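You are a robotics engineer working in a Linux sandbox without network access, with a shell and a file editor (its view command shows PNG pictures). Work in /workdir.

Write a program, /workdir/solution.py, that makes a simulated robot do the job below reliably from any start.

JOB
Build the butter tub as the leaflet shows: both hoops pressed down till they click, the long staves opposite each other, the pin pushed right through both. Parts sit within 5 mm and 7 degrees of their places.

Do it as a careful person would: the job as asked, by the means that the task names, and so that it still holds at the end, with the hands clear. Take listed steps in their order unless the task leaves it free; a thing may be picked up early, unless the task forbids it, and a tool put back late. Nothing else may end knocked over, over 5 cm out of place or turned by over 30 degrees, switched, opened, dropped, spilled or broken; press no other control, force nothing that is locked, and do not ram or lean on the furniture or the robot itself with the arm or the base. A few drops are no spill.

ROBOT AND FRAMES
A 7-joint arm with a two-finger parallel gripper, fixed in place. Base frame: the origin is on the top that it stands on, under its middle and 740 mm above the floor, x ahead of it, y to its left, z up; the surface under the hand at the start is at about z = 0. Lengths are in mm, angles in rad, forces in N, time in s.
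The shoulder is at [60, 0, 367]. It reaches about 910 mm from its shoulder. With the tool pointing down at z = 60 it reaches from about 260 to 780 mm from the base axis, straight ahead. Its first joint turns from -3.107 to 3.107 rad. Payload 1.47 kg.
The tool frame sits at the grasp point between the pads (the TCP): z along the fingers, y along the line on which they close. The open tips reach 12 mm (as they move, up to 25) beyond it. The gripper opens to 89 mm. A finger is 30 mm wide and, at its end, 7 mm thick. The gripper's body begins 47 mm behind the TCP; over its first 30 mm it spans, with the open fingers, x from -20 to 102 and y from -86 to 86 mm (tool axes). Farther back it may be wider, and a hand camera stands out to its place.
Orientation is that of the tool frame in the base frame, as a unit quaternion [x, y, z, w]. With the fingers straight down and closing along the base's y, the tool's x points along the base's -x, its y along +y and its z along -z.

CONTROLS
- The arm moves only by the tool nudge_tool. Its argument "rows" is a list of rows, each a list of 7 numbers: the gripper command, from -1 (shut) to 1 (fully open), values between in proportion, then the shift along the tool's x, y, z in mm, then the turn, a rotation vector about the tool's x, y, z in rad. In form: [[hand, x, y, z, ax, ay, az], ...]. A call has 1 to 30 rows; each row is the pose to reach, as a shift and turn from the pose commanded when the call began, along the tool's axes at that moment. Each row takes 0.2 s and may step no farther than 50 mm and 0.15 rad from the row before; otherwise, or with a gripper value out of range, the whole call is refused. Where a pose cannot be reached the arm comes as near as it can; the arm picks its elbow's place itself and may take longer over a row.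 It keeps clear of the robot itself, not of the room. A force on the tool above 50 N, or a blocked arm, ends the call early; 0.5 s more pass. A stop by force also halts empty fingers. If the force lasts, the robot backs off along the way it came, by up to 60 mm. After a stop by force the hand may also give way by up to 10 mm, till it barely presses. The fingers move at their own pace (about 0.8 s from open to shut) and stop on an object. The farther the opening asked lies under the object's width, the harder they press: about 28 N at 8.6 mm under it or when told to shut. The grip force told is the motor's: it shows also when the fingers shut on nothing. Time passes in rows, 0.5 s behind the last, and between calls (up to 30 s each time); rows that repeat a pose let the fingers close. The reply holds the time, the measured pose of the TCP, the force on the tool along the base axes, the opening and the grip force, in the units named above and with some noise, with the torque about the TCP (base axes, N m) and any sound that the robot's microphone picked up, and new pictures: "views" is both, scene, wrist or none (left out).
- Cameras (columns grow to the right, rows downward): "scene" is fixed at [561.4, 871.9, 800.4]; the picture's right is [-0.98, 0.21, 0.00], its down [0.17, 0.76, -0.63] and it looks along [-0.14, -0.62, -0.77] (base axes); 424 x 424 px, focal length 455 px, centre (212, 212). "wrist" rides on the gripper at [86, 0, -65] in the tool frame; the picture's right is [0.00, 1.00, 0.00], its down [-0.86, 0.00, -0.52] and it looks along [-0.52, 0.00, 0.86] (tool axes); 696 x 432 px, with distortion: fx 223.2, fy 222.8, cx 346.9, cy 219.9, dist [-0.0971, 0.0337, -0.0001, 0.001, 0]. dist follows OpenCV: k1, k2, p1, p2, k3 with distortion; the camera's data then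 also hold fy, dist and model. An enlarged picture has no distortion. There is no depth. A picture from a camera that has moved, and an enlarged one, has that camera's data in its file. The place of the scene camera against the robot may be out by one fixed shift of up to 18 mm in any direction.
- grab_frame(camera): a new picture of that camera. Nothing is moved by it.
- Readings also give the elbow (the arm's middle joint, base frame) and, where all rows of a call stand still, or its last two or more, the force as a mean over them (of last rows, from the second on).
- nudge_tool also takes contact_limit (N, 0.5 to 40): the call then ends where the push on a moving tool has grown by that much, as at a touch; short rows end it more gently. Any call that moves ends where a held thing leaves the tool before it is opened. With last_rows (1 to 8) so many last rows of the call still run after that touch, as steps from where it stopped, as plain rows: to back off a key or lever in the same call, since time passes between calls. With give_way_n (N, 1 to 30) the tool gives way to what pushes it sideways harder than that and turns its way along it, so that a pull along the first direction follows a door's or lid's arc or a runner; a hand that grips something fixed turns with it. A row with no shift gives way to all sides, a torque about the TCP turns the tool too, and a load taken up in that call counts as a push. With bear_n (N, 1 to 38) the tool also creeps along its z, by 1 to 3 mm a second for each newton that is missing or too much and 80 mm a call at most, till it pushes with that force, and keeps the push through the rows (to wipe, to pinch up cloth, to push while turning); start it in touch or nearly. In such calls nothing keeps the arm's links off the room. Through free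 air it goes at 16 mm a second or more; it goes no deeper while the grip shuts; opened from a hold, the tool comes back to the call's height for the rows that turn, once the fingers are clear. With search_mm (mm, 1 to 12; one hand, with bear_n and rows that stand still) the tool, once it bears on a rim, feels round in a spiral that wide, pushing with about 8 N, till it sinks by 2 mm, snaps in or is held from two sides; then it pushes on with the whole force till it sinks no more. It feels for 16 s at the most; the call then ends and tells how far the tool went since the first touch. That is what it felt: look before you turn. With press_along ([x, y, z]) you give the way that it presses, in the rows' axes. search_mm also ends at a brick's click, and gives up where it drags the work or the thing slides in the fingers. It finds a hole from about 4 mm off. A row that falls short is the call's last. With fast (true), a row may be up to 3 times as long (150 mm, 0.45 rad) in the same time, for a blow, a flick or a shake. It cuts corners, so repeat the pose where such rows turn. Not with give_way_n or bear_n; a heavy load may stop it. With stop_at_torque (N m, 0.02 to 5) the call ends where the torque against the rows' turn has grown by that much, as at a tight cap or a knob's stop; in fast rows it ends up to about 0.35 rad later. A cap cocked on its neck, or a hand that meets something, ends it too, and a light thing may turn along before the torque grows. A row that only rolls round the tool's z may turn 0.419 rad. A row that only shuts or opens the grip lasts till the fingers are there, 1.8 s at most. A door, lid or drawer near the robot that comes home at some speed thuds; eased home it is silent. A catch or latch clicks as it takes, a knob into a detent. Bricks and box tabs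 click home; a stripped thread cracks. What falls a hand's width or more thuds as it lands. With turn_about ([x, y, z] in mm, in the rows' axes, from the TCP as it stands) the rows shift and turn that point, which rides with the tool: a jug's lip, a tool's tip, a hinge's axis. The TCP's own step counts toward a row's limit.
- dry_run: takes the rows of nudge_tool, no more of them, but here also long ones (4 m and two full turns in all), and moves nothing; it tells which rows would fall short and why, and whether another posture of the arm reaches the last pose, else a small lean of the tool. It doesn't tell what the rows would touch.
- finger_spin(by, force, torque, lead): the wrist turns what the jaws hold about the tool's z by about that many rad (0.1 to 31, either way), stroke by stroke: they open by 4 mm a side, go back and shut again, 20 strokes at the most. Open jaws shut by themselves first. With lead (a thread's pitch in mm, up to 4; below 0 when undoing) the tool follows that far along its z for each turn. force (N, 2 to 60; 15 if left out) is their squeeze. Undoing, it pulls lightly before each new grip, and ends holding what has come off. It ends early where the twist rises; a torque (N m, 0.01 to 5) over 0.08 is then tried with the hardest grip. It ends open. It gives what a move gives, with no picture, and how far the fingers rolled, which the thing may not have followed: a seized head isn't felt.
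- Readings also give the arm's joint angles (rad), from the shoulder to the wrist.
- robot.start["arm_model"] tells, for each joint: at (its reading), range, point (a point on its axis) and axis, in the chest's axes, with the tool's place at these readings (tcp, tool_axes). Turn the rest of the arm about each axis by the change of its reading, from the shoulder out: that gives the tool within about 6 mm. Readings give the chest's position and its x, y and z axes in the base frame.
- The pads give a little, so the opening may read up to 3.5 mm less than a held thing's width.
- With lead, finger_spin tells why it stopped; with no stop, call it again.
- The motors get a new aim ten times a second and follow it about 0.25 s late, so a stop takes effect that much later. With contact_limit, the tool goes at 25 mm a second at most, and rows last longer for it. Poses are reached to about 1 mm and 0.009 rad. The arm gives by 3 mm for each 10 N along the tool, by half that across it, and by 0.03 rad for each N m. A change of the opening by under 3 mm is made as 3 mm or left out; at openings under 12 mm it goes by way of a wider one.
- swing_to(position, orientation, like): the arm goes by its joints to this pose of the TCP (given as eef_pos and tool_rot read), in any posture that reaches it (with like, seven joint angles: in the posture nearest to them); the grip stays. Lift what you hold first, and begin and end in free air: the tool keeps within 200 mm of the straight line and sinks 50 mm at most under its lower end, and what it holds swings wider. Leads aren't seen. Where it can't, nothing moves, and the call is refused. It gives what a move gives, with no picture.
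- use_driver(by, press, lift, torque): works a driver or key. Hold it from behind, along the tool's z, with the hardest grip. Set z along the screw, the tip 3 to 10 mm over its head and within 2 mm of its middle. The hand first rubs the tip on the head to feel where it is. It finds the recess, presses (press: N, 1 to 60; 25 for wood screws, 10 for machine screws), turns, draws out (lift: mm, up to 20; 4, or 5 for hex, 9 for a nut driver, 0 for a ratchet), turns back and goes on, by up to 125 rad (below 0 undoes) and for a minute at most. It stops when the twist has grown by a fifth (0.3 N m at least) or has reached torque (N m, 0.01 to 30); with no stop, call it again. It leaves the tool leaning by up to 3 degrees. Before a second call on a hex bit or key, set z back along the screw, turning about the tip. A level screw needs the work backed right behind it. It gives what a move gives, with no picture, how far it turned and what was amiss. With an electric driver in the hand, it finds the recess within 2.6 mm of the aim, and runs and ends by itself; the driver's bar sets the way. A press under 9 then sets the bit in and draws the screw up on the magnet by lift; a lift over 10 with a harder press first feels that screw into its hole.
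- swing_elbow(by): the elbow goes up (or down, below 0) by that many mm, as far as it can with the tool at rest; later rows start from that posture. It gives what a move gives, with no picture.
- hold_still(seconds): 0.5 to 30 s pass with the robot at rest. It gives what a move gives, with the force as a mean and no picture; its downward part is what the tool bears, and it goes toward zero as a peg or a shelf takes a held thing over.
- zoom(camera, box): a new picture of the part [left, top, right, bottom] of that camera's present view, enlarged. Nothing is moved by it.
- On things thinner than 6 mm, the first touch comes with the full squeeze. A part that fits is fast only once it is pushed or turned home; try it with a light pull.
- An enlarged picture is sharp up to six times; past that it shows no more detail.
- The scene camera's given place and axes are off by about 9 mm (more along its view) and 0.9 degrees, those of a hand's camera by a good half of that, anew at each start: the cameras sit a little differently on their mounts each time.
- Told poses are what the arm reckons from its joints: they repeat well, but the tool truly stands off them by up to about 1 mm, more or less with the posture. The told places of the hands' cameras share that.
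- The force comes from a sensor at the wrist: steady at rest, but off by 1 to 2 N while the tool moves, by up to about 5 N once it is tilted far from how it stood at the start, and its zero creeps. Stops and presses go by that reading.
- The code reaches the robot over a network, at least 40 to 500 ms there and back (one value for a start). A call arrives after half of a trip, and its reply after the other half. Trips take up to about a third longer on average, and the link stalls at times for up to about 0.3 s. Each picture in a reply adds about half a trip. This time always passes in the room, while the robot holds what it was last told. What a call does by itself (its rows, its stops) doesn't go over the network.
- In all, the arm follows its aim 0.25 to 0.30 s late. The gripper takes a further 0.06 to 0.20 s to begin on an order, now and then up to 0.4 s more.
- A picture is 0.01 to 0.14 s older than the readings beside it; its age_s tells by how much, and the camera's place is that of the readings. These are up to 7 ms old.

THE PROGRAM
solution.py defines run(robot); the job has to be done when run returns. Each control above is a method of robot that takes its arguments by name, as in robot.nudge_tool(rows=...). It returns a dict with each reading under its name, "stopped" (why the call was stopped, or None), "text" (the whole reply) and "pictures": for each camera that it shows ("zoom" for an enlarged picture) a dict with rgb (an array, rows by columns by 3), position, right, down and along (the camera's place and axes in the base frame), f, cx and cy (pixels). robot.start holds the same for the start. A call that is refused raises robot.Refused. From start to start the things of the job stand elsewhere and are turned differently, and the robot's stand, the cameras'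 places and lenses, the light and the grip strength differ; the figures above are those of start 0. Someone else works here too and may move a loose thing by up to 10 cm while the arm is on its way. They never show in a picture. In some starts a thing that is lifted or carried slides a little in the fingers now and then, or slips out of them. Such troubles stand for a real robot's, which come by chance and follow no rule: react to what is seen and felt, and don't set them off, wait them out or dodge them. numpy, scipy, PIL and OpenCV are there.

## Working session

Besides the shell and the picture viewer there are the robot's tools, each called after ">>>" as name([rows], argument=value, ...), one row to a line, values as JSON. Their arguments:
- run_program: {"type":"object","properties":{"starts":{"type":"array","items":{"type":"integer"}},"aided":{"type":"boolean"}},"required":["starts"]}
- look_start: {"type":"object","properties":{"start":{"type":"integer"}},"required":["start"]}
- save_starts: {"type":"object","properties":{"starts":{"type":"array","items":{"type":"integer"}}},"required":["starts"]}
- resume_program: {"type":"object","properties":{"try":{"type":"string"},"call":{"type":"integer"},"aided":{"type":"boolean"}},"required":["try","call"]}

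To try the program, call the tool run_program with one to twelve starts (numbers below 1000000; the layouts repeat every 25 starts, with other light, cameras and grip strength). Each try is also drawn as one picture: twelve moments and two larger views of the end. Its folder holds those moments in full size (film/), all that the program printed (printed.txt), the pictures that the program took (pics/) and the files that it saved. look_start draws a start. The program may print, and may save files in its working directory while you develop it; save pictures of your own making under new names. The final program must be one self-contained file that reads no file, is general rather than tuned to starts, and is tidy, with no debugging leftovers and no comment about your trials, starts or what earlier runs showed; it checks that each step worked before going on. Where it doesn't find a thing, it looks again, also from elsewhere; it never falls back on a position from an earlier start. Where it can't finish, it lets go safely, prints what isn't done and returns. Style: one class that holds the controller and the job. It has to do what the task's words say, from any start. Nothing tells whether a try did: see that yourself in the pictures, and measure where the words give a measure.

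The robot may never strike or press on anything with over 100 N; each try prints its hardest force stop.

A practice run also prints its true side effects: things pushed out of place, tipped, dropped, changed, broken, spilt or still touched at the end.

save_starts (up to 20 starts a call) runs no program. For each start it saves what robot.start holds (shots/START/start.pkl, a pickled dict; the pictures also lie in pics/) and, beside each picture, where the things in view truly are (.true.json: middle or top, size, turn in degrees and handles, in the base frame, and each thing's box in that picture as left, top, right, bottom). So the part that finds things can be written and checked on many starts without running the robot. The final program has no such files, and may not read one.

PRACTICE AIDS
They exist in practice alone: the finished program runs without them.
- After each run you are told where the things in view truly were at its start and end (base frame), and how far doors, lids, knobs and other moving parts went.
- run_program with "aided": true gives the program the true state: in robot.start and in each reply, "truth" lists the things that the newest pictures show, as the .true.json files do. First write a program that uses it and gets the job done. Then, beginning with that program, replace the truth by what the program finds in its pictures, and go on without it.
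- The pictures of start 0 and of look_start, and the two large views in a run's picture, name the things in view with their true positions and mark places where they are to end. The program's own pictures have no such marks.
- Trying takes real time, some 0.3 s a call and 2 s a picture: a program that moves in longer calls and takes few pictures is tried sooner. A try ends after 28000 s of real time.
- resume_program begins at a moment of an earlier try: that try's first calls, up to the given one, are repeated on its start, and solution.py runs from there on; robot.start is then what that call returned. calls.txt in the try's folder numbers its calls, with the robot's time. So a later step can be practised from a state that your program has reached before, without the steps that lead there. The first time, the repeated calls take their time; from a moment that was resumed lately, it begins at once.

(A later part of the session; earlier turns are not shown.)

```bash
cd /workdir; cat dev/src/d_motion.py dev/src/b_shapes.py
```

```text
class TubBuilder:
    def __init__(self, robot):
        self.robot = robot
        self.mishaps = Setback, robot.Refused
        self.hand = 1.0
        self.heard_click = False
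        self.holding = None
        self.held = None
        self.tub = None
        self.surveyed = False
        self.read(robot.start)
        self.back = bearing(self.tool)
        self.frame, self.bottom, self.stand = make_frame(), make_bottom(), make_stand()
        self.wide = make_hoop("wide hoop", 68.5, 72.2, 28, wall=69.6, seat=13.4)
        self.narrow = make_hoop("narrow hoop", 65.0, 68.4, 19, wall=66.2, seat=95.0)
        self.staves = [make_stave(138 if k in (0, 3) else 100) for k in range(8)]
        self.lid, self.pin, self.rest = make_lid(), make_pin(), make_rest()
        self.parts = [self.frame, self.bottom, self.stand, self.wide, self.narrow, self.lid, self.pin, *self.staves, self.rest]
        self.plate = make_plate()
        self.placed, self.clicked, self.overviews = [], [], []
        self.failed_grips, self.failed_reaches = [], []
        self.start_camera(robot.start["pictures"]["wrist"])

    # ------------------------------------------------------------ moving

    def read(self, reply):
        self.reply = reply
        self.tool = shift(*reply["eef_pos"])
        self.tool[:3, :3] = Rotation.from_quat(reply["tool_rot"]).as_matrix()
        self.joints = np.array(reply["joint angles"])
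        self.opening = reply["opening"]
        self.heard_click |= any(line.startswith("heard") and "snap" in line for line in reply["text"].splitlines())
        if self.holding:
            self.holding.pose = self.tool @ self.held

    def send(self, poses, **options):
        """Goes through the poses; tells whether nothing stopped the arm."""
        for first in range(0, len(poses), 24):
            batch = poses[first:first + 24]
            steps = [inv(self.tool) @ pose for pose in batch]
            rows = [[self.hand, *map(float, place(step)), *map(float, rotation_vector(step))] for step in steps]
            self.read(self.robot.nudge_tool(rows=rows, **options))
            if self.holding and (self.opening < 2.5 or "left the tool" in self.reply["text"]):
                lost, self.holding = self.holding, None
                lost.lose()
                raise Setback(f"the {lost.name} slipped out")
            if "out of reach" in self.reply["text"] and norm(place(self.tool) - place(batch[-1])) > 5:
                self.failed_reaches.append((self.wrist(), poses[-1]))
                return False
            if self.reply["stopped"]:
                return False
        return True

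    def line(self, goal, step=36.0, **options):
        change = inv(self.tool) @ goal
        travel, spin = place(change), rotation_vector(change)
        count = int(max(1, np.ceil(norm(travel) / step), np.ceil(norm(spin) / 0.12)))
        shares = np.arange(1, count + 1) / count
        return self.send([self.tool @ shift(*travel * s) @ turn(*spin * s) for s in shares], **options)

    def move(self, goal, step=36.0):
        for step in (step, 8):
            self.line(within_reach(goal), step)
            if norm(place(self.tool) - place(goal)) < 6:
                return
            if self.reply["stopped"] and "out of reach" not in self.reply["text"]:
                break
        raise Setback("the arm did not get where it should")

    def settle(self, goal, point=(0, 0, 0)):
        """Moves until the given point of the tool's frame is closely in place."""
        point = np.array(point, float)
        for _ in range(4):
            self.move(goal)
            if norm(apply(self.tool, point) - apply(goal, point)) < 0.6:
                break

    def touch(self, goal, force=4.0, step=5.0):
        """Goes gently toward the goal; tells whether it met something."""
        return not self.line(goal, step, contact_limit=force)

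    def grip(self, width):
        self.hand = float(np.clip(width / 44.4 - 1, -1, 1))
        self.read(self.robot.nudge_tool(rows=[[self.hand, 0, 0, 0, 0, 0, 0]] * 2))

    def across(self, goal, height=0.0):
        """Goes round the robot's base to the goal, short of the leaflet, rolling the way that the last joint allows."""
        start = self.tool
        a0, a1 = (wrap(bearing(pose) - self.back) for pose in (start, goal))
        roll = self.joints[6] + a1 - a0
        spin = roll - wrap(roll - heading(goal) + heading(start))
        tilt = rotation_vector(inv(start) @ turn(z=-spin) @ goal)
        t = np.linspace(0, 1, 400)
        a, r = a0 + t * (a1 - a0), 1 / ((1 - t) / radius(start) + t / radius(goal))
        r = np.minimum(r, max(290, r[0] * np.cos(a0), r[-1] * np.cos(a1)) / np.maximum(np.cos(a), 0.01))
        least = least_radius(bearing(start) - heading(start) + t * (a1 - a0 - spin))
        least = least if self.wrist() else np.maximum(least, 285)
        r = np.maximum(r, least - max(0, least[0] - r[0], least[-1] - r[-1]))
        path = np.c_[SHOULDER[0] + r * np.cos(self.back + a), r * np.sin(self.back + a), (1 - t) * start[2, 3] + t * goal[2, 3]]
        path[:, 2] = np.maximum(path[:, 2], [min(height, self.ceiling(shift(*point))) for point in path])
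        rows = np.maximum(norm(np.diff(path, axis=0), axis=1) / 38, max(abs(spin) + norm(tilt), 0.01) / 0.12 / len(t))
        run = np.r_[0, np.cumsum(rows)]
        stops = np.searchsorted(run, np.linspace(0, run[-1], int(np.ceil(run[-1])) + 1)[1:] - 1e-9)
        poses = [moved_to(turn(z=t[k] * spin) @ start @ turn(*tilt * t[k]), path[k]) for k in stops]
        if not self.send([within_reach(pose) for pose in poses]) and "out of reach" not in self.reply["text"]:
            raise Setback("the arm met something on its way")
        if norm(place(self.tool) - place(goal)) > 6:
            self.move(goal, 8)

    def ceiling(self, pose):
        """How high the tool may go there: the arm has its limits, and branches hang over the table's left end."""
        own = np.interp(radius(pose), *(([500, 545], [340, 240]) if self.wrist() else ([215, 280], [150, 340])))
        return own if self.tub is None else min(own, np.interp((inv(self.tub) @ pose)[0, 3], [-480, -410], [170, 340]))

    def before_leaflet(self, pose):
        """The pose drawn straight to the front, as far as the robot's body allows, out of the leaflet's way."""
        if self.tub is None or pose[2, 3] > 300:
            return pose
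        ahead, aside = (inv(shift(*SHOULDER) @ turn(z=self.back)) @ pose)[:2, 3]
        excess = min((inv(self.tub) @ pose)[1, 3] - 50, ahead - np.sqrt(max(0, 290 ** 2 - aside ** 2)))
        return shift(*-way(self.back) * max(0, excess)) @ pose

    def travel(self, goal, height=260.0):
        """Rises to the height, crosses over in front of the leaflet and comes down at the goal."""
        far = gap(self.tool, goal) > 40
        height = height if far else max(goal[2, 3], self.tool[2, 3])
        if min(height, self.ceiling(self.tool)) > self.tool[2, 3] + 3:
            self.move(at_height(self.tool, min(height, self.ceiling(self.tool))))
        above = at_height(goal, max(min(height, self.ceiling(goal)), goal[2, 3]))
        for end in (self.tool, above):
            if far and gap(self.before_leaflet(end), end) > 15:
                self.across(self.before_leaflet(end), height)
        self.across(above, height)
        if self.tool[2, 3] > goal[2, 3] + 2:
            self.move(goal)

    def rise(self, height):
        self.line(within_reach(at_height(self.tool, max(self.tool[2, 3], min(height, self.ceiling(self.tool))))))

    def withdraw(self, by):
        """Backs off along the fingers, and brings a tool that leans far upright."""
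        self.line(within_reach(self.tool @ shift(z=-by)))
        if lean(self.tool) > 0.4:
            self.move(at_height(straightened(self.tool), min(self.tool[2, 3] + 90, 340)))

    def wrist(self):
        """0 with the wrist as usual; 1 or -1 with it flipped, which suits work near the base, and the
        elbow out to the right or to the left."""
        return int(np.sign(self.joints[4])) if abs(self.joints[4]) > QUARTER else 0

    def strain(self, pose, wrist):
        """How near a pose comes to the arm's limits, to the robot's own body and, with the elbow, to the branches."""
        r, z, off = radius(pose @ shift(z=-247)), pose[2, 3], bearing(pose) - heading(pose)
        if wrist:
            first_joint = bearing(pose) - wrist * np.interp(r, [200, 480], [2.1, 1.1])
            elbow = apply(inv(self.tub), SHOULDER + 270 * way(first_joint))
            reach = max(0, np.interp(z, [30, 100], [215, 140]) - r, 3 * (r - 520)) + 100 * max(0, abs(first_joint) - 2.7)
            reach += 4 + 0.5 * abs(first_joint) + (wrist > 0) * 3 * max(0, 220 - r) + 5 * max(0, -450 - elbow[0])
            reach += 400 * (lean(pose) > 0.9) + 600 * max(0, first_joint - 2.9)
        else:
            elbow_near_pole = -1.5 < bearing(pose) < 0
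            reach = max(0, 2 * ((290 if z < 100 or elbow_near_pole else 250) - r), r - 705, 6 * (r - 790))
        roll = max(0, abs(wrap(off + (np.pi + 0.75) * wrist)) - (2.2 if wrist else 2.4))
        hand = apply(pose, np.array([[100.0, 0, -46], [-50, 0, -60], [0, 45, -30], [0, -45, -30]]))
        reach += 30 * sum(tried == wrist and gap(pose, old) < 50 for tried, old in self.failed_reaches)
        return (reach + 40 * roll + 600 * max(0, roll - 0.5) + 2 * max(0, least_radius(off) - r)
                + np.interp(plate_gap(hand).min(), [-20, 26, 32], [190, 40, 0]))

    def known(self):
        return [part for part in self.parts if part.pose is not None]

    def crowding(self, poses, opening):
        """For each tool pose, how much the hand would be in the table or in a thing."""
        poses, things = np.array(poses), (self.plate, *self.known())
        points = hand_points(opening) @ poses[:, :3, :3].swapaxes(1, 2) + poses[:, None, :3, 3]
        buried = np.any([points[..., 2] < 0, *(part.contains(apply(inv(part.pose), points)) for part in things)], axis=0)
        rims = np.vstack([part.outline() for part in things])
        rims = rims[cKDTree(poses[:, :3, 3]).query(rims)[0] < 90]
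        struck = make_fingers(opening).contains((rims - poses[:, None, :3, 3]) @ poses[:, :3, :3])
        return 6.0 * buried.sum(1) + 100 * np.minimum(struck.sum(1), 3)

    def by_leaflet(self, points):
        """How far the points reach into the room behind the tub where the leaflet may stand."""
        x, y, z = apply(inv(self.tub), points).T
        return max(0, np.min([y - 130 - 0.36 * z, 240 - x, x + 400, 3 * (290 - z)], axis=0).max())

    def easiest(self, options):
        """Of (cost, tool poses, plan) options, the one that is easiest on the arm: (effort, wrist, plan)."""
        now = self.wrist()
        return min(((cost + sum(self.strain(pose, wrist) for pose in poses) + 12 * abs(wrist - now), wrist, plan)
                    for cost, poses, plan in options for wrist in (0, 1, -1)), key=lambda choice: choice[0])

    def choose(self, options):
        """Gives the easiest plan and, the hand being empty, sets the wrist for it."""
        effort, wrist, plan = self.easiest(options)
        self.note('choose', effort, wrist)
        if wrist * self.wrist() < 0:
            self.set_wrist(0)
        if wrist != self.wrist() or not wrist and (abs(self.joints[4]) > 0.8 or abs(self.joints[2]) > 1.6):
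            self.set_wrist(wrist)
        return plan

    def set_wrist(self, wrist):
        """Swings the arm into the posture, high over the table's back with the tool leant outward."""
        angle = self.back if self.tub is None else self.back - max(0, -200 - apply(inv(self.tub), SHOULDER)[0]) / 350
        angle = float(wrap(angle))
        upright = polar(angle, 500, 420, -QUARTER)
        pose = upright @ turn(x=0.7)
        try:
            self.travel(pose, 270)
        except self.mishaps:
            if self.tool[2, 3] < 260 or "out of reach" not in self.reply["text"]:
                raise
        like = [angle, -0.33, 0, 2.45, 0, 0.3, 1.57]
        if wrist:
            like = [angle - 1.5 * wrist, 0.22, 1.75 * wrist, 1.88, 2.6 * wrist, -0.63, 0.5 * wrist - 1.57]
        orientation = Rotation.from_matrix(pose[:3, :3]).as_quat().tolist()
        try:
            self.read(self.robot.swing_to(position=place(pose).tolist(), orientation=orientation, like=like))
        except self.robot.Refused:
            self.note('swing refused', self.joints)
            if wrist != self.wrist():
                raise
        self.move(polar(angle, 380, 340, -QUARTER))

    def load(self):
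        self.read(self.robot.hold_still(seconds=0.5))
        return np.r_[self.reply["wrist_force"], self.reply["moment"]]

    def press(self, roll_axis=np.zeros(3)):
        """Presses down ever harder, giving way sideways and about the axis; tells whether it clicked."""
        idle, load, start = self.load(), np.zeros(6), self.tool
        slant = UP + 0.3 * way(bearing(self.tool))
        sunk = 0.0
        while not self.heard_click and load[2] < 37 and sunk < 26:
            sink = 1.5 if load[2] < 3 else 1.8
            sunk += sink
            drift = 0.3 * load[:3] * (1, 1, 0) - sink * (slant if load[2] > 1.5 else UP)
            roll = 0.03 * roll_axis * (load[3:] @ roll_axis - 0.006 * load[2])
            if not self.line(moved_to(turn(*roll) @ self.tool, place(self.tool) + drift)):
                break
            load = self.load() - idle
            self.note('press', self.tool[2, 3], load.round(2))
        self.line(shift(*(slant * max(load[2], 0) / 2.6 + 3 * UP)) @ self.tool, step=5)
        self.move(raised(start, 45))
        return self.heard_click


# ---------------------------------------------------------------- the parts' shapes
# An edge sample is a row of point, direction and, for a round rod's outline, its signed radius.
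# A solid is a function that tells which points lie inside it.

def arc(r, z, half=np.pi, middle=0.0, step=6.0):
    count = max(3, int(2 * half * r / step))
    a = middle + half * np.linspace(-1, 1, 2 * count + 1)[1::2]
    zero = np.zeros(count)
    return np.c_[r * np.cos(a), r * np.sin(a), zero + z, -np.sin(a), np.cos(a), zero, zero]


def stroke(a, b, step=6.0, rod=0.0):
    a, b = np.array(a, float), np.array(b, float)
    count = max(2, int(norm(b - a) / step))
    t = np.linspace(0, 1, 2 * count + 1)[1::2, None]
    return np.c_[a + t * (b - a), np.tile((b - a) / norm(b - a), (count, 1)), np.zeros(count) + rod]


def rectangle(x, y, z, step=6.0):
    corners = [(x, y, z), (-x, y, z), (-x, -y, z), (x, -y, z)]
    return np.vstack([stroke(corners[k - 1], corners[k], step) for k in range(4)])


def carried(pose, edges):
    return np.c_[apply(pose, edges[:, :3]), edges[:, 3:6] @ pose[:3, :3].T, edges[:, 6]]


def ring(r0, r1, z0, z1, half=np.pi, pose=np.eye(4)):
    def inside(points):
        x, y, z = np.moveaxis(apply(inv(pose), points), -1, 0)
        r = np.hypot(x, y)
        return (r > r0 + 0.4) & (r < r1 - 0.4) & (z > z0) & (z < z1 - 0.4) & (x >= r * np.cos(half - 0.007))
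    return inside


def block(x, y, z0, z1, pose=np.eye(4)):
    def inside(points):
        u, v, z = np.moveaxis(apply(inv(pose), points), -1, 0)
        return (abs(u) < x - 0.4) & (abs(v) < y - 0.4) & (z > z0) & (z < z1 - 0.4)
    return inside


class Part:
    """A thing's shape and, once it is known, its pose. Rests are the ways it may be laid out, attitudes
    the ways it may lie after a fall, and twins the turns after which it looks much the same."""

    def __init__(self, name, edges, solids, turns=True, members=(), **traits):
        self.name, self.edges, self.solids, self.turns, self.members = name, np.vstack(edges), solids, turns, members
        self.low, self.high = self.edges[:, :3].min(0) - 2, self.edges[:, :3].max(0) + 2
        self.pose, self.last_seen = None, None
        self.rests = self.attitudes = self.twins = [np.eye(4)]
        vars(self).update(traits)

    def outline(self, pose=None):
        return apply(self.pose if pose is None else pose, self.edges[:, :3])

    def on_table(self, attitude):
        """The pose in which it lies in this attitude, its middle over the origin."""
        low, high = self.outline(attitude).min(0), self.outline(attitude).max(0)
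        return shift(*-(low + high)[:2] / 2, -low[2]) @ attitude

    def put(self, pose):
        """Moves an assembly's members along with it."""
        for part, at in zip(self.members, self.places):
            part.pose = pose @ at

    def lose(self):
        self.last_seen, self.pose = self.pose, None

    def contains(self, points):
        inside = ((points > self.low) & (points < self.high)).all(-1)
        if inside.any():
            inside[inside] = np.any([solid(points[inside]) for solid in self.solids], axis=0)
        return inside

    def looks(self, rest, steepest=0.3):
        """Of the resting thing: the level edges that show from most places above, points in it and points around it."""
        rays = np.array([UP + 0.4 * way(a) for a in np.arange(5) * 2 * np.pi / 5]) @ rest[:3, :3]
        path = self.edges[:, None, None, :3] + rays[:, None] * np.arange(1.5, 140, 2.5)[:, None]
        shown = (self.contains(path).any(2).sum(1) < 2) | (self.edges[:, 6] != 0)
        inside = DICE.uniform(self.low, self.high, (8000, 3))
        inside = inside[self.contains(inside)]
        standing = apply(rest, inside)
        around = DICE.uniform(standing.min(0) - 26, standing.max(0) + 26, (2000, 3)) * (1, 1, 0) + standing[:, 2].mean() * UP
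        off = cKDTree(standing[:, :2]).query(around[:, :2])[0]
        outline = self.edges[shown & (abs(self.edges[:, 3:6] @ rest[2, :3]) <= steepest)]
        return DICE.permutation(outline), inside, apply(inv(rest), around[(off > 16) & (off < 26)])


def assembly(*parts):
    """Parts taken as one thing, in the frame of the first."""
    places = [inv(parts[0].pose) @ part.pose for part in parts]
    edges = [carried(at, part.edges) for part, at in zip(parts, places)]
    solids = [lambda points, part=part, at=at: part.contains(apply(inv(at), points)) for part, at in zip(parts, places)]
    return Part(parts[0].name, edges, solids, members=parts, places=places, pose=parts[0].pose)


def make_fingers(opening):
    """In the tool's frame, and a little too large. The tips reach farther as the fingers close."""
    tip = 25.5 - 12.5 * (max(opening, 0) / 89) ** 2.5
    solids = [block(16.5, width / 2 + 1, -46, tip - back, shift(y=side * (opening + width) / 2))
              for width, back in ((9, 0), (14, 8), (19, 20), (40, 46)) for side in (1, -1)]
    return Part("fingers", [rectangle(17, 90, z, 100) for z in (-46, tip)], solids)


def make_hand(opening):
    """The fingers with the palm, as they hide things from the hand's camera."""
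    solids = [make_fingers(opening).contains, block(90, 90, -90, -46, shift(-66))]
    return Part("hand", [rectangle(110, 110, z, 100) for z in (-90, 26)], solids)


def hand_points(opening):
    """Points that fill the fingers, the palm, the camera and the wrist, in the tool's frame."""
    fingers = DICE.uniform((-15, -90, -46), (15, 90, 26), (8000, 3))
    palm = DICE.uniform((-22, -opening / 2 - 43, -110), (22, opening / 2 + 43, -46), (600, 3))
    camera = DICE.uniform((22, -30, -90), (103, 30, -46), (400, 3))
    wrist = DICE.uniform((-48, -48, -260), (48, 48, -100), (400, 3))
    return np.vstack([fingers[make_fingers(opening).contains(fingers)] - 3 * UP, palm, camera, wrist])


def hand_corners(pose, opening=74):
    """The outermost points of the hand and wrist, as they come along the fingers to this pose."""
    side = 62 + opening / 4
    corners = np.array([(105, 0, -46), (0, side, -46), (0, -side, -46), (0, 0, 20), (-48, 0, -100)])
    return apply(pose, np.vstack([corners - back * UP for back in (0, 100, 200)]))


def make_patch(spot, half):
    return Part("patch of table", [rectangle(half, half, 0, 50)], [], pose=shift(*place(spot)))


def make_plate():
    return Part("plate", [rectangle(131, 178, z, 100) for z in (65, 100)], [block(131, 178, 65, 100)], pose=shift(y=40))


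def make_frame():
    edges = [rectangle(96.9, 96.9, 8.2), rectangle(77, 77, 8.2), rectangle(96.9, 96.9, 0)]
    return Part("frame", edges, [block(97, 10, 0, 8, turn(z=k * QUARTER) @ shift(y=87)) for k in range(4)])


def make_bottom():
    steps = [(76, 11.9), (66.7, 15.4), (54.4, 27.5), (52.7, 29.9)]
    edges = [arc(r, z) for r, z in [(76, 0), (54.4, 15.4), *steps]]
    return Part("tub bottom", edges, [ring(-1, r, 0, z) for r, z in steps], turns=False)


def make_hoop(name, inner, outer, height, **traits):
    edges = [arc(inner, 0), arc(outer, 0), arc(inner + 0.4, height - 0.4), arc(outer, height - 0.4)]
    return Part(name, edges, [ring(inner, outer, 0, height - 0.4)], turns=False, height=height, play=3, **traits)


STAVE_RADIUS = 60.45
STAVE_HALF_ANGLE = np.radians(22)
HOLE_HEIGHT = 116.5
PIN_ON_TABLE = shift(z=6.3) @ turn(y=-0.028)
PIN_ON_REST = shift(3, 0, 22.2)
SLOTS = [shift(105 - 70 * (k % 4), 45 if k < 4 else -45) @ turn(z=-QUARTER) for k in range(8)]
SEATS = [(138 if angle in (0, 180) else 100, turn(z=np.radians(angle)) @ shift(STAVE_RADIUS, 0, 16))
         for angle in (0, 180, 90, 45, 135, -90, -45, -135)]


def make_stave(length):
    """Origin at the foot, midway between the pads that hold it; x points out of the tub."""
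    profile = [(56, 0), (67.3, 0), (67.3, 77.5), (63.8, 77.5), (63.8, length - 3), (61.8, length), (57, length),
               (56, length - 3)]
    edges = [arc(r, z, STAVE_HALF_ANGLE, step=3) for r, z in profile[:-1]]
    for side in (way(STAVE_HALF_ANGLE), way(-STAVE_HALF_ANGLE)):
        corners = [r * side + z * UP for r, z in profile]
        edges += [stroke(a, b, 4 if norm(a - b) > 15 else 1.2) for a, b in zip(corners, np.roll(corners, 1, 0))]
    if length > HOLE_HEIGHT:
        edges += [carried(shift(r, 0, HOLE_HEIGHT) @ turn(y=QUARTER), arc(5, 0, step=2)) for r in (55.8, 63.6)]
    axis = shift(-STAVE_RADIUS)
    solids = [ring(*size, STAVE_HALF_ANGLE, axis)
              for size in ((56, 67.3, 0, 77.5), (56, 63.8, 0, length - 3), (57, 61.8, 0, length))]
    name = "long stave" if length > HOLE_HEIGHT else "short stave"
    return Part(name, [carried(axis, e) for e in edges], solids, height=length, play=5,
                attitudes=[turn(y=QUARTER), turn(y=-QUARTER), np.eye(4)], twins=[np.eye(4), shift(z=length) @ turn(x=np.pi)])


def make_stand():
    slots = [carried(slot, rectangle(9.5, 27.5, 22)) for slot in SLOTS]
    return Part("stave stand", [rectangle(140, 65, 22), rectangle(140, 65, 0), *slots], [block(140, 65, 0, 22)])


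def make_lid():
    """The notches lie along x, the cleats along y."""
    notch, edges, solids = 0.474, [arc(9, 0)], [ring(-1, 54.7, 0, 14.9)]
    for half_turn in (np.eye(4), turn(z=np.pi)):
        outline = [carried(shift(y=26.5), rectangle(6.8, 18.4, z, 4)) for z in (14.9, 32.6)]
        for z in (5.8, 14.9):
            outline += [arc(54.7, z, notch, step=4), arc(66, z, QUARTER - notch, QUARTER, 4)]
            outline += [stroke(54.7 * way(a) + z * UP, 66 * way(a) + z * UP, 2.5) for a in (notch, -notch)]
        edges += [carried(half_turn, e) for e in outline]
        solids += [ring(0, 66, 5.8, 14.9, QUARTER - notch, half_turn @ turn(z=QUARTER)),
                   block(6.8, 18.4, 14, 32.6, half_turn @ shift(y=26.5))]
    return Part("tub lid", edges, solids, height=34, play=3)


def make_rest():
    edges, solids = [rectangle(59.7, 16, z, 4) for z in (0, 6)], [block(60, 16, 0, 6)]
    for x in (50, -50):
        pegs = [shift(x, y) for y in (11, -11)]
        edges += [carried(peg, rectangle(4.8, 4.8, 24, 2)) for peg in pegs]
        solids += [block(5, 16, 0, 18.5, shift(x)), *(block(5, 5, 0, 24, peg) for peg in pegs)]
    return Part("pin rest", edges, solids)


def make_pin():
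    """Origin in the middle, x toward the head."""
    along = turn(y=QUARTER)
    rims = (6.7, 94.4, 2), (8.5, 92.4, 2), (8.5, 63.8, 2), (1.6, -93.9, 0.7)
    edges = [carried(along, arc(r, x, step=step)) for r, x, step in rims]
    for side in (1, -1):
        edges += [stroke((-84, 0, 0), (63.8, 0, 0), 4, 3.75 * side), stroke((63.8, 0, 0), (92.4, 0, 0), 3, 8.5 * side),
                  stroke((-93.9, 0, 0), (-84, 0, 0), 2, side * np.linspace(1.9, 3.5, 4))]
    solids = [ring(-1, 3.75, -84, 65, pose=along), ring(-1, 8.4, 64.2, 92.6, pose=along),
              ring(-1, 6.7, 64.2, 94.4, pose=along)]
    return Part("locking pin", edges, solids, height=9, play=1, rests=[PIN_ON_TABLE, PIN_ON_REST],
                attitudes=[PIN_ON_TABLE])
```

```bash
cd /workdir; cat dev/src/a_head.py dev/src/c_vision.py dev/src/z_dev.py dev/src/z_final.py; cat dev/mk.sh dev/final.sh dev/show.py dev/sum.sh
```

```text
"""Builds the butter tub: wide hoop, staves, narrow hoop, lid and pin, in the leaflet's order.

Lengths are in mm and angles in rad. A pose is a 4 x 4 matrix in the base frame. The tub's own
frame has its origin on the table under the bottom, x to the right (along the pin) and y to the back.
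"""
from contextlib import suppress
from copy import copy
from itertools import product

import cv2
import numpy as np
from scipy.optimize import least_squares, linear_sum_assignment
from scipy.spatial import cKDTree
from scipy.spatial.transform import Rotation
from numpy.linalg import inv, norm

UP = np.array([0.0, 0.0, 1.0])
SHOULDER = np.array([60.0, 0.0, 367.0])
DOWN = np.diag([1.0, -1.0, -1.0, 1.0])
QUARTER = np.pi / 2
DICE = np.random.default_rng(0)


class Setback(Exception):
    """A step did not come out as it should; it may be tried again."""


class DeadEnd(Exception):
    """The job cannot be finished."""


# ---------------------------------------------------------------- poses

def shift(x=0.0, y=0.0, z=0.0):
    pose = np.eye(4)
    pose[:3, 3] = x, y, z
    return pose


def turn(x=0.0, y=0.0, z=0.0):
    pose = np.eye(4)
    pose[:3, :3] = Rotation.from_rotvec([x, y, z]).as_matrix()
    return pose


def rotation_vector(pose):
    return Rotation.from_matrix(pose[:3, :3]).as_rotvec()


def place(pose):
    return pose[:3, 3]


def apply(pose, points):
    return points @ pose[:3, :3].T + place(pose)


def raised(pose, by):
    return shift(z=by) @ pose


def moved_to(pose, point):
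    return shift(*(point - place(pose))) @ pose


def at_height(pose, z):
    return raised(pose, z - pose[2, 3])


def wrap(angle):
    return (angle + np.pi) % (2 * np.pi) - np.pi


def way(angle):
    return np.array([np.cos(angle), np.sin(angle), 0.0])


def heading(pose):
    return np.arctan2(pose[1, 0], pose[0, 0])


def level(pose):
    return shift(*place(pose)) @ turn(z=heading(pose))


def lean(tool):
    return np.arccos(np.clip(-tool[2, 2], -1, 1))


def straightened(tool):
    """The tool pose turned, by the shortest way, to point down."""
    axis = np.cross(UP, tool[:3, 2])
    return moved_to(turn(*axis * lean(tool) / (norm(axis) + 1e-9)) @ tool, place(tool))


def bearing(pose):
    return np.arctan2(pose[1, 3] - SHOULDER[1], pose[0, 3] - SHOULDER[0])


def radius(pose):
    return norm((place(pose) - SHOULDER)[:2])


def gap(a, b):
    return norm((place(a) - place(b))[:2])


def polar(angle, r, z, roll=0.0):
    """The tool pointing down, r out from the shoulder's axis, its x turned by roll from outward."""
    return shift(*SHOULDER[:2], z) @ turn(z=angle) @ shift(r) @ turn(z=roll) @ DOWN


def least_radius(off):
    """How far out the tool must stay, turned this far from outward, for its camera to clear the shoulder."""
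    return np.sqrt(180 ** 2 - (100 * np.sin(off)) ** 2) - 100 * np.cos(off)


def within_reach(pose):
    """The tool pose, leant outward as far as a distant place asks."""
    sideways = np.cross(way(bearing(pose)), UP)
    for angle in np.arange(0, 0.6, 0.02):
        leant = moved_to(turn(*sideways * angle) @ pose, place(pose))
        if norm(place(pose) - 247 * leant[:3, 2] - 76 * np.cross(sideways, leant[:3, 2]) - SHOULDER) < 638:
            break
    return leant


def plate_gap(points):
    """How far points keep off the robot's plate, which overhangs the table."""
    return np.max([points[:, 0] - 131, abs(points[:, 1] - 40) - 178, points[:, 2] - 100], axis=0)



# ---------------------------------------------------------------- pictures

BINS = 12


class View:
    """An enlarged picture from the hand's camera, with the edges of the wood and copper in it."""

    def __init__(self, picture, tool, mount):
        self.hand = np.eye(4)
        self.hand[:3] = np.c_[picture["right"], picture["down"], picture["along"], place(tool)]
        self.pose = self.hand @ mount
        self.obstacles = []
        self.f, self.centre = picture["f"], np.array([picture["cx"], picture["cy"]]) - 0.5
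        image = cv2.GaussianBlur(picture["rgb"].astype(np.float32), (0, 0), 1.1)
        self.size = np.array(image.shape[1::-1])
        self.warmth = (image[..., 0] - image[..., 2]) / (image[..., 0] + image[..., 2] + 30)
        light = cv2.GaussianBlur(image.mean(2), (0, 0), 4)[..., None] + 25
        du, dv = (cv2.Sobel(image, cv2.CV_32F, k, 1 - k) / (8 * light) for k in (1, 0))
        doubled = ((du + 1j * dv) ** 2).mean(2)
        slope = 1e4 * np.sqrt(doubled)
        faint = max(70, 2.5 * np.median(abs(slope)))
        found = cv2.Canny(np.int16(slope.real), np.int16(slope.imag), faint, 1.8 * faint, L2gradient=True) > 0
        found &= cv2.dilate(self.warmth, np.ones((5, 5))) > 0.09
        angles = np.arctan2(*(cv2.GaussianBlur(part, (0, 0), 1) for part in (doubled.imag, doubled.real))) / 2
        self.pixels, self.angles = np.argwhere(found)[:, ::-1].astype(float), angles[found]
        self.telling = cv2.erode(self.warmth, np.ones((7, 7)))[found] < 0.02
        self.index()

    def index(self):
        self.tree, self.distance = cKDTree(self.key(self.pixels, self.angles)), []
        for k in range(BINS):
            blank = np.ones(self.size[::-1], np.uint8)
            u, v = self.pixels[np.cos(2 * (self.angles - np.pi * k / BINS)) > 0.85].astype(int).T
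            blank[v, u] = 0
            self.distance.append(cv2.distanceTransform(blank, cv2.DIST_L2, 3))
        self.distance = np.minimum(self.distance, 200).astype(np.float16)

    def unexplained(self):
        """The view without those edges that the known things account for."""
        known = np.vstack([carried(at, self.in_sight(part, at)) for part, at in self.obstacles[2:]])
        known = np.vstack([known + np.c_[step * known[:, 3:6], np.zeros((len(known), 4))] for step in range(-2, 4)])
        pixels, angles, _ = self.project(known, np.eye(4))
        left = cKDTree(self.key(pixels, angles)).query(self.key(self.pixels, self.angles))[0] > 2.8
        view = copy(self)
        view.pixels, view.angles, view.telling = self.pixels[left], self.angles[left], np.ones(left.sum(), bool)
        view.index()
        return view

    @staticmethod
    def key(pixels, angles):
        return np.c_[pixels, 5 * np.cos(2 * angles), 5 * np.sin(2 * angles)]

    def relate(self, edges, poses):
        """The edge samples in the camera's frame, and the normals of the planes in which it sees them."""
        seen = inv(self.pose) @ poses
        spin = seen[..., :3, :3].swapaxes(-1, -2)
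        points = edges[:, :3] @ spin + seen[..., None, :3, 3]
        normals = np.cross(points, edges[:, 3:6] @ spin)
        if edges[:, 6].any():
            points += edges[:, 6:] * normals / norm(normals, axis=-1, keepdims=True)
        return points, normals

    def project(self, edges, poses):
        """Pixel, angle of the normal and mm per pixel of each edge sample, for one pose or a stack of them."""
        points, normals = self.relate(edges, poses)
        scale = np.maximum(points[..., 2], 1) / self.f
        return points[..., :2] / scale[..., None] + self.centre, np.arctan2(normals[..., 1], normals[..., 0]), scale

    def shows(self, pixels):
        return ((pixels > 2) & (pixels < self.size - 3)).all(-1)

    def on_plane(self, pixels, z):
        rays = np.c_[(pixels - self.centre) / self.f, np.ones(len(pixels))] @ self.pose[:3, :3].T
        return place(self.pose) + rays * ((z - self.pose[2, 3]) / np.minimum(rays[:, 2], -0.01))[:, None]

    def in_sight(self, thing, pose):
        """The thing's edge samples that nothing hides, itself included."""
        points, normals = self.relate(thing.edges, pose)
        far = norm(points, axis=1)
        clear = self.shows(self.project(thing.edges, pose)[0]) & (norm(normals, axis=1) > 0.12 * far)
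        steps = np.r_[1, 1.8, 2.5:200:2.5]
        path = apply(self.pose, points[clear, None] * np.maximum(1 - steps / far[clear, None], 0.1)[..., None])
        others = [(other, at) for other, at in self.obstacles if other is not thing and other not in thing.members]
        clear[clear] = ~np.any([other.contains(apply(inv(at), path)).any(1) for other, at in [(thing, pose), *others]], 0)
        return thing.edges[clear]

    def agreement(self, edges, poses, tolerance):
        """For each sample, from 0 to 1: how near it lies to an edge of the picture that runs its way."""
        pixels, angles, scale = self.project(edges, poses)
        u, v = np.moveaxis(np.clip(pixels + 0.5, 0, self.size - 1).astype(int), -1, 0)
        distance = self.distance[np.rint(angles * BINS / np.pi).astype(int) % BINS, v, u]
        return self.shows(pixels) * np.exp(-0.5 * (distance / np.hypot(tolerance / scale, 1)) ** 2)

    def gaps(self, edges, poses, reach):
        """In pixels, for each pose: how far the samples lie off the picture's edges that are near them in the first."""
        pixels, angles, _ = self.project(edges, poses)
        distance, nearest = self.tree.query(self.key(pixels[0], angles[0]), distance_upper_bound=reach)
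        near = np.isfinite(distance)
        return ((pixels[:, near] - self.pixels[nearest[near]]) * np.c_[np.cos(angles[0]), np.sin(angles[0])][near]).sum(-1)

    def woodenness(self, points, poses):
        """For each point, from 0 to 1: how much the picture shows wood or copper there rather than the table."""
        seen = inv(self.pose) @ poses
        points = points @ seen[..., :3, :3].swapaxes(-1, -2) + seen[..., None, :3, 3]
        pixels = points[..., :2] * self.f / np.maximum(points[..., 2:], 1) + self.centre
        u, v = np.moveaxis(np.clip(pixels + 0.5, 0, self.size - 1).astype(int), -1, 0)
        return np.where(self.shows(pixels), np.clip(self.warmth[v, u] / 0.12, 0, 1), 0.5)

    def guesses(self, edges, rests, near, reach):
        """Poses like the resting ones that each lay some edge sample on an outline of the picture near the place."""
        offs = norm((self.on_plane(self.pixels, 10) - near)[:, :2], axis=1)
        picks = np.flatnonzero(self.telling & (offs < reach + 70))
        picks = np.repeat(picks, min(60, 90000 // (len(picks) + 1)))
        rests, samples = (items[DICE.integers(len(items), size=len(picks))] for items in (rests, edges))
        points, ways = (np.einsum("nij,nj->ni", rests[:, :3, :3], samples[:, k:k + 3]) for k in (0, 3))
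        points += rests[:, :3, 3]
        runs = np.c_[-np.sin(self.angles[picks]), np.cos(self.angles[picks])]
        here, ahead = (self.on_plane(self.pixels[picks] + k * runs, points[:, 2]) for k in (0, 1))
        normals = np.cross(here - place(self.pose), ahead - here)
        between = (normals[:, :2] @ (1, 1j)) * (ways[:, :2] @ (1, -1j))
        off_normal = np.arccos(np.clip(-normals[:, 2] * ways[:, 2] / (abs(between) + 1e-9), -1, 1))
        steps = np.zeros((len(picks), 6))
        steps[:, 5] = np.angle(between) + off_normal * DICE.choice((1, -1), len(picks))
        steps[:, :3] = here - Rotation.from_rotvec(steps[:, 3:]).apply(points)
        poses = stepped(steps) @ rests
        return poses[norm(poses[:, :2, 3] - near[:2], axis=1) < reach]


def stepped(steps):
    """Poses for shifts and rotation vectors that come in rows of six."""
    poses = np.zeros((*steps.shape[:-1], 4, 4))
    poses[..., :3, :3] = Rotation.from_rotvec(steps[..., 3:].reshape(-1, 3)).as_matrix().reshape(*steps.shape[:-1], 3, 3)
    poses[..., :3, 3], poses[..., 3, 3] = steps[..., :3], 1
    return poses


def shortlist(poses, keep, merit):
    """The poses of the highest merit, best first. They are weighed in batches to spare memory."""
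    merits = np.concatenate([merit(batch) for batch in np.array_split(poses, 1 + len(poses) // 1500)])
    return poses[np.argsort(-merits)[:keep]]


def climb(sights, poses, spread, pivot, tolerance):
    """Lets each pose wander, by ever smaller steps, to where it agrees best; gives them with the best first."""
    for share in 0.62 ** np.arange(6):
        steps = DICE.normal(size=(len(poses), 40, 6)) * spread * share
        steps[:, 0] = 0
        trials = poses[:, None] @ pivot @ stepped(steps) @ inv(pivot)
        scores = sum(view.agreement(edges, trials, tolerance * share).sum(-1) for view, edges in sights)
        poses = trials[np.arange(len(poses)), scores.argmax(1)]
    return poses[np.argsort(-scores.max(1))]


def refine(views, thing, pose, spread, pivot=np.eye(4)):
    """Draws the thing's edges onto those of the pictures. The spread tells how far it may shift along and turn
    about the axes of the pivot. Gives the pose and the share of its visible edges that the pictures bear out."""
    sights = [(view, view.in_sight(thing, pose)) for view in views]
    start, amounts, probes = pose @ pivot, np.zeros(6), 1e-3 * np.eye(7, 6, -1)
    for reach in (5, 5, 4, 4, 3, 3, 3, 3):
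        poses = start @ stepped((amounts + probes) * spread) @ inv(pivot)
        gaps = np.hstack([view.gaps(edges, poses, reach) for view, edges in sights])
        slopes = (gaps[1:] - gaps[0]) / 1e-3
        weighted = 0.4 * slopes / (1 + (3 * gaps[0] / reach) ** 2)
        amounts -= np.linalg.solve(weighted @ slopes.T + np.eye(6), weighted @ gaps[0] + amounts)
    pose = start @ stepped(amounts * spread) @ inv(pivot)
    shares = np.concatenate([view.agreement(edges, pose, 0.5) for view, edges in sights])
    return pose, shares.sum() / (len(shares) + 0.05 * len(thing.edges))


def refine_distinct(views, thing, poses, spread, pivot, count):
    """Refines the first few poses that differ from one another."""
    distinct = []
    for pose in poses:
        if all(norm(apply(pose - other, thing.edges[::25, :3]), axis=1).max() > 2 for other in distinct):
            distinct.append(pose)
    return [refine(views, thing, pose, spread, pivot) for pose in distinct[:count]]


def best(fits):
    return max(fits, key=lambda fit: fit[1], default=(None, 0))


def locate(views, thing, pose, spread, pivot=np.eye(4)):
    """Finds a thing near where it is thought to be; gives what refine gives."""
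    spread = np.array(spread, float)
    sights = [(view, DICE.permutation(view.in_sight(thing, pose))[:150]) for view in views]
    seeds = pose @ pivot @ stepped(DICE.normal(size=(24, 6)) * spread * 0.7) @ inv(pivot)
    poses = climb(sights, seeds, spread / 2, pivot, spread[:3].max() / 3)
    return best(refine_distinct(views, thing, [pose, *poses], spread, pivot, 4))


def slide_fit(views, thing, pose, spread):
    """Locates a thing that keeps its height and its tilt."""
    return locate(views, thing, pose, (spread, spread, 0, 0, 0, 0.03 * thing.turns), inv(pose) @ level(pose))


def search(view, thing, near, reach):
    """Finds a thing by shape and colour within reach of a place, standing as in one of its resting poses."""
    spread, fits = np.array([4, 4, 0, 0, 0, 0.05 * thing.turns]), []
    for rest in thing.rests:
        edges, inside, around = thing.looks(rest)

        def colour(poses, count):
            wood, more_wood = (view.woodenness(points[:count], poses).mean(-1) for points in (inside, around))
            return wood * (1 - more_wood)
        poses = view.guesses(edges, rest[None], near, reach)
        for count, keep in ((10, 6000), (60, 100)):
            poses = shortlist(poses, keep, lambda batch: colour(batch, count) * view.agreement(edges[:count], batch, 3).sum(1))
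        if len(poses):
            pivot = inv(rest) @ level(rest)
            poses = climb([(view, edges[:90])], poses, spread, pivot, 3)
            poses = shortlist(poses, 100, lambda batch: colour(batch, 99) * view.agreement(edges, batch, 1).sum(1))
            distinct = refine_distinct([view], thing, poses, spread, pivot, 5)
            fits += [(pose, share * colour(pose, 300)) for pose, share in distinct]
    return best(fits)


def tumbled(thing, attitude, count=500):
    """Poses about an attitude, as a thing may lie after a fall: level or tilted, on the table or on other things."""
    steps = np.zeros((count, 6))
    steps[:, 3:5] = DICE.normal(size=(count, 2)) * DICE.choice((0, 0.05, 0.2, 0.45, 0.7), (count, 1))
    poses = stepped(steps) @ attitude
    support = DICE.choice(np.r_[[0] * 12, [8, 22] * 4, 15, 30, 30, 40, 55, 70, 85, 100, 115], count)
    poses[:, 2, 3] = support - (poses[:, 2, :3] @ thing.edges[:, :3].T).min(1)
    return poses


def hunt(views, thing, near, reach, hunches=()):
    """Finds a thing that has fallen, from views of several sides; gives what refine gives."""
    views, fits = [view.unexplained() for view in views], []
    pivot, inside = shift(*(thing.low + thing.high) / 2), thing.looks(np.eye(4))[1][:100]
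    spread = np.array([4, 4, 4, 0.08, 0.08, 0.08 * thing.turns])

    def plausible(poses):
        points = inside @ poses[..., :3, :3].swapaxes(-1, -2) + poses[..., None, :3, 3]
        buried = [points[..., 2] < -1, *(part.contains(apply(inv(at), points)) for part, at in views[0].obstacles[1:])]
        wood = np.min([view.woodenness(inside, poses) for view in views], axis=0)
        return np.exp(-3 * np.any(buried, axis=0).mean(-1)) * (0.5 + 0.5 * wood.mean(-1))

    def support(edges, poses, tolerance):
        return sum(view.agreement(edges, poses, tolerance).sum(1) for view in views)

    def weighed(fits):
        return [(pose, share * plausible(pose)) for pose, share in fits]
    for attitude in thing.attitudes:
        edges, rests = thing.looks(attitude, 1)[0], tumbled(thing, attitude)
        level_edges = edges[abs(edges[:, 3:6] @ attitude[2, :3]) < 0.3]
        poses = np.vstack([view.guesses(level_edges, rests, near, reach) for view in views])
        for count, keep in ((8, 10000), (60, 600)):
            poses = shortlist(poses, keep, lambda batch: support(edges[:count], batch, 3))
        if len(poses):
            poses = shortlist(poses, 50, lambda batch: plausible(batch) * support(edges[:150], batch, 2.5))
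            poses = climb([(view, edges[:80]) for view in views], poses, spread, pivot, 3)
            poses = shortlist(poses, 50, lambda batch: plausible(batch) * support(edges, batch, 1))
            fits += weighed(refine_distinct(views, thing, poses, spread, pivot, 4))
    for pose in [*hunches, best(fits)[0]] if fits else hunches:
        fits += weighed(locate(views, thing, pose @ twin, 1.5 * spread, pivot) for twin in thing.twins)
    return best(fits)


def calibrate(views, thing):
    """From views of one thing on the table: how the camera sits off its told place, and the thing's pose."""
    marks, sightings = thing.edges[::10], []
    for view in views:
        pose, _ = locate([view], thing, thing.pose, (10, 10, 6, 0.01, 0.01, 0.03))
        pose, share = refine([view], thing, pose, (8, 8, 8, 0.05, 0.05, 0.05))
        if share > 0.5:
            sightings.append((view, view.project(marks, pose)[0]))
    if len(sightings) < 4:
        raise Setback("the frame was not seen well enough to check the camera")

    def unpacked(values):
        return stepped(values[:6]), thing.pose @ shift(*values[6:8]) @ turn(z=values[8])

    def misfit(values):
        correction, pose = unpacked(values)
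        return np.ravel([view.project(marks, view.pose @ inv(view.pose @ correction) @ pose)[0] - pixels
                         for view, pixels in sightings])
    return unpacked(least_squares(misfit, np.zeros(9), x_scale="jac", loss="soft_l1").x)

import pickle, traceback, builtins, time
np.set_printoptions(precision=1, suppress=True, linewidth=170)
LINES = []
def print(*a): LINES.append(' '.join(map(str, a)))
class Dev(TubBuilder):
    def __init__(self, robot):
        self.log = []; self.truth = []; self.calls = 0
        super().__init__(robot)
    def true_of(self, thing, pose):
        ts = sorted([t for t in self.truth if t['name'] == thing.name], key=lambda t: norm((t['centre'] - apply(pose, (thing.low + thing.high) / 2))[:2]))
        if not ts: return ''
        t = ts[0]; mid = np.array([-1.0, 0, thing.height / 2]) if thing.name.endswith('stave') else np.array([0, 0, 0 if thing is self.pin else getattr(thing, 'height', 24) / 2])
        e = pose[:3, :3].T @ (apply(pose, mid) - t['centre'])
        return f"err {e} tilt {np.degrees(np.arccos(min(1, pose[2, 2]))):.0f}/{t['tilt']}" + (' BAD' if norm(e) > 3 else '')
    def note(self, *a):
        if a[0] == 'look':
            view, reply, thing = a[1:]; self.truth = reply.get('truth', []); p = dict(reply['pictures']['zoom'])
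            p['rgb'] = cv2.imencode('.png', p['rgb'])[1]
            self.log.append(dict(name=thing and thing.name, index=self.parts.index(thing) if thing in self.parts else None, pic=p, truth=self.truth, tool=self.tool, opening=self.opening, mount=self.mount,
                poses=[p.pose for p in self.parts], held=self.held if self.holding else None, tub=self.tub, joints=self.joints, kind=traceback.extract_stack()[-3].name, clock=self.reply['clock']))
            return
        if len(a) > 2 and isinstance(a[1], Part):
            thing, pose = a[1:3]; d = inv(thing.pose if thing.pose is not None else self.tub) @ pose
            a = (a[0], thing.name, 'd', place(d), np.degrees(rotation_vector(d)), *[round(float(x), 2) for x in a[3:]], self.true_of(thing, pose))
        print(f'  [{len(self.log) - 1} t{self.reply["clock"]:.0f}]', *[round(float(x), 2) if isinstance(x, float) else x for x in a])
    def read(self, reply):
        super().read(reply)
        for l in reply['text'].split('\n'):
            if l.startswith(('heard', 'out of')) or l.startswith('stopped') and 'as was asked' not in l: print('   !!', l.split('; the comm')[0].replace('approached as far as the arm can', '')[:150], place(self.tool), self.joints, self.opening)
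    def recover(self):
        print('RECOVER at', (inv(self.tub if self.tub is not None else np.eye(4)) @ self.tool)[:3, 3]); super().recover()
    def set_wrist(self, f):
        super().set_wrist(f); print('  wrist', f, self.joints)
    def see_hold(self):
        was, s0, self.slid = self.held, self.slid, False; ok = super().see_hold()
        if self.slid: d = self.held @ inv(was); print('EVENT slide', self.holding.name, place(d), np.degrees(rotation_vector(d))[1].round())
        self.slid |= s0; return ok
def run(robot):
    b = Dev(robot)
    try:
        b.build()
        if b.steps_left(): raise DeadEnd(b.steps_left()[0][0])
        print('DONE', b.reply['clock'])
    except (Setback, DeadEnd) as e:
        print('FAILED', e); b.look(); print('TRUTH', [(t['name'], (inv(b.tub) @ shift(*t['centre']))[:3, 3].round().tolist(), t['tilt']) for t in robot.grab_frame(camera='scene').get('truth', []) + b.truth] if b.tub is not None else '')
    except Exception: print('CRASH', traceback.format_exc())
    pickle.dump(dict(start={k: v for k, v in robot.start.items()}, log=b.log), open('log.pkl', 'wb'))
    open('log.txt', 'w').write('\n'.join(LINES) + '\n'); builtins.print([l[:60] for l in LINES if l.startswith(('FAIL', 'DONE', 'CRASH'))])


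def run(robot):
    TubBuilder(robot).build()
#!/bin/bash
cd /workdir/dev/src; cat a_head.py b_shapes.py c_vision.py d_motion.py e_eyes.py f_job.py ${@:-z_dev.py} > ../../solution.py; python -m py_compile ../../solution.py && python -m pyflakes ../../solution.py 2>/dev/null; wc -l ../../solution.py
#!/bin/bash
cd /workdir/dev/src; cat a_head.py b_shapes.py c_vision.py d_motion.py e_eyes.py f_job.py z_final.py | grep -v 'self\.note(' > ../../solution.py; python -m py_compile ../../solution.py && python -m pyflakes ../../solution.py; wc -l ../../solution.py; awk 'length>130' ../../solution.py | wc -l
import pickle,sys,cv2,numpy as np
L=pickle.load(open(f'/workdir/runs/{sys.argv[1]}/log.pkl','rb'))['log']
ims=[]
for k in map(int,sys.argv[2:]):
    im=cv2.imdecode(L[k]['pic']['rgb'],1)[...,::-1].copy(); im=cv2.resize(im,(480,300)); cv2.putText(im,f"{k} {L[k]['kind']}",(5,18),0,.6,(255,255,255),2); ims.append(im)
while len(ims)%3: ims.append(0*ims[0])
cv2.imwrite('/workdir/dev/a.png',np.vstack([np.hstack(ims[i:i+3]) for i in range(0,len(ims),3)]))
#!/bin/bash
for d in /workdir/runs/$1_start*; do echo "== $(basename $d)"; grep -E 'EVENT|Refused|first|pin short |drag|^Setback|^Giving|FAIL|DONE|CRASH|INJECT|rescue|out of|left the|blocked|BAD' $d/log.txt | sed 's/  */ /g; s/ d \[.*\] \[.*\] 0/ 0/; s/; the commanded.*//' | cut -c1-${2:-110} | tr '\n' '|'; echo; done
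```

```bash
cd /workdir; python dev/show.py 075_start614 20 21 24 25 26 28; grep -h 'confirm pin rest' runs/07*/log.txt runs/06*/log.txt | sed 's/.*rest//' | sort | uniq -c | sort -k2 | head -40; grep -h 'search pin rest' runs/07*/log.txt runs/06*/log.txt | sed 's/.*rest//' | sort -n | tr '\n' ' '
```

```text
      1  [0.59]
      1  [0.74]
      1  [0.77]
      1  [0.78]
      3  [0.81]
      2  [0.82]
      4  [0.83]
      4  [0.84]
      5  [0.85]
      5  [0.86]
      8  [0.87]
      2  [0.88]
      5  [0.8]
 0.18  0.52  0.55  0.56  0.56  0.56  0.56  0.56  0.56  0.57  0.57  0.57  0.57  0.57  0.58  0.58  0.59  0.6  0.6  0.6  0.6  0.61  0.61  0.61  0.62  0.62  0.63  0.63  0.64  0.64  0.64  0.64  0.65  0.67  0.67  0.68  0.69  0.7  0.7  0.7  0.72  0.73 
```

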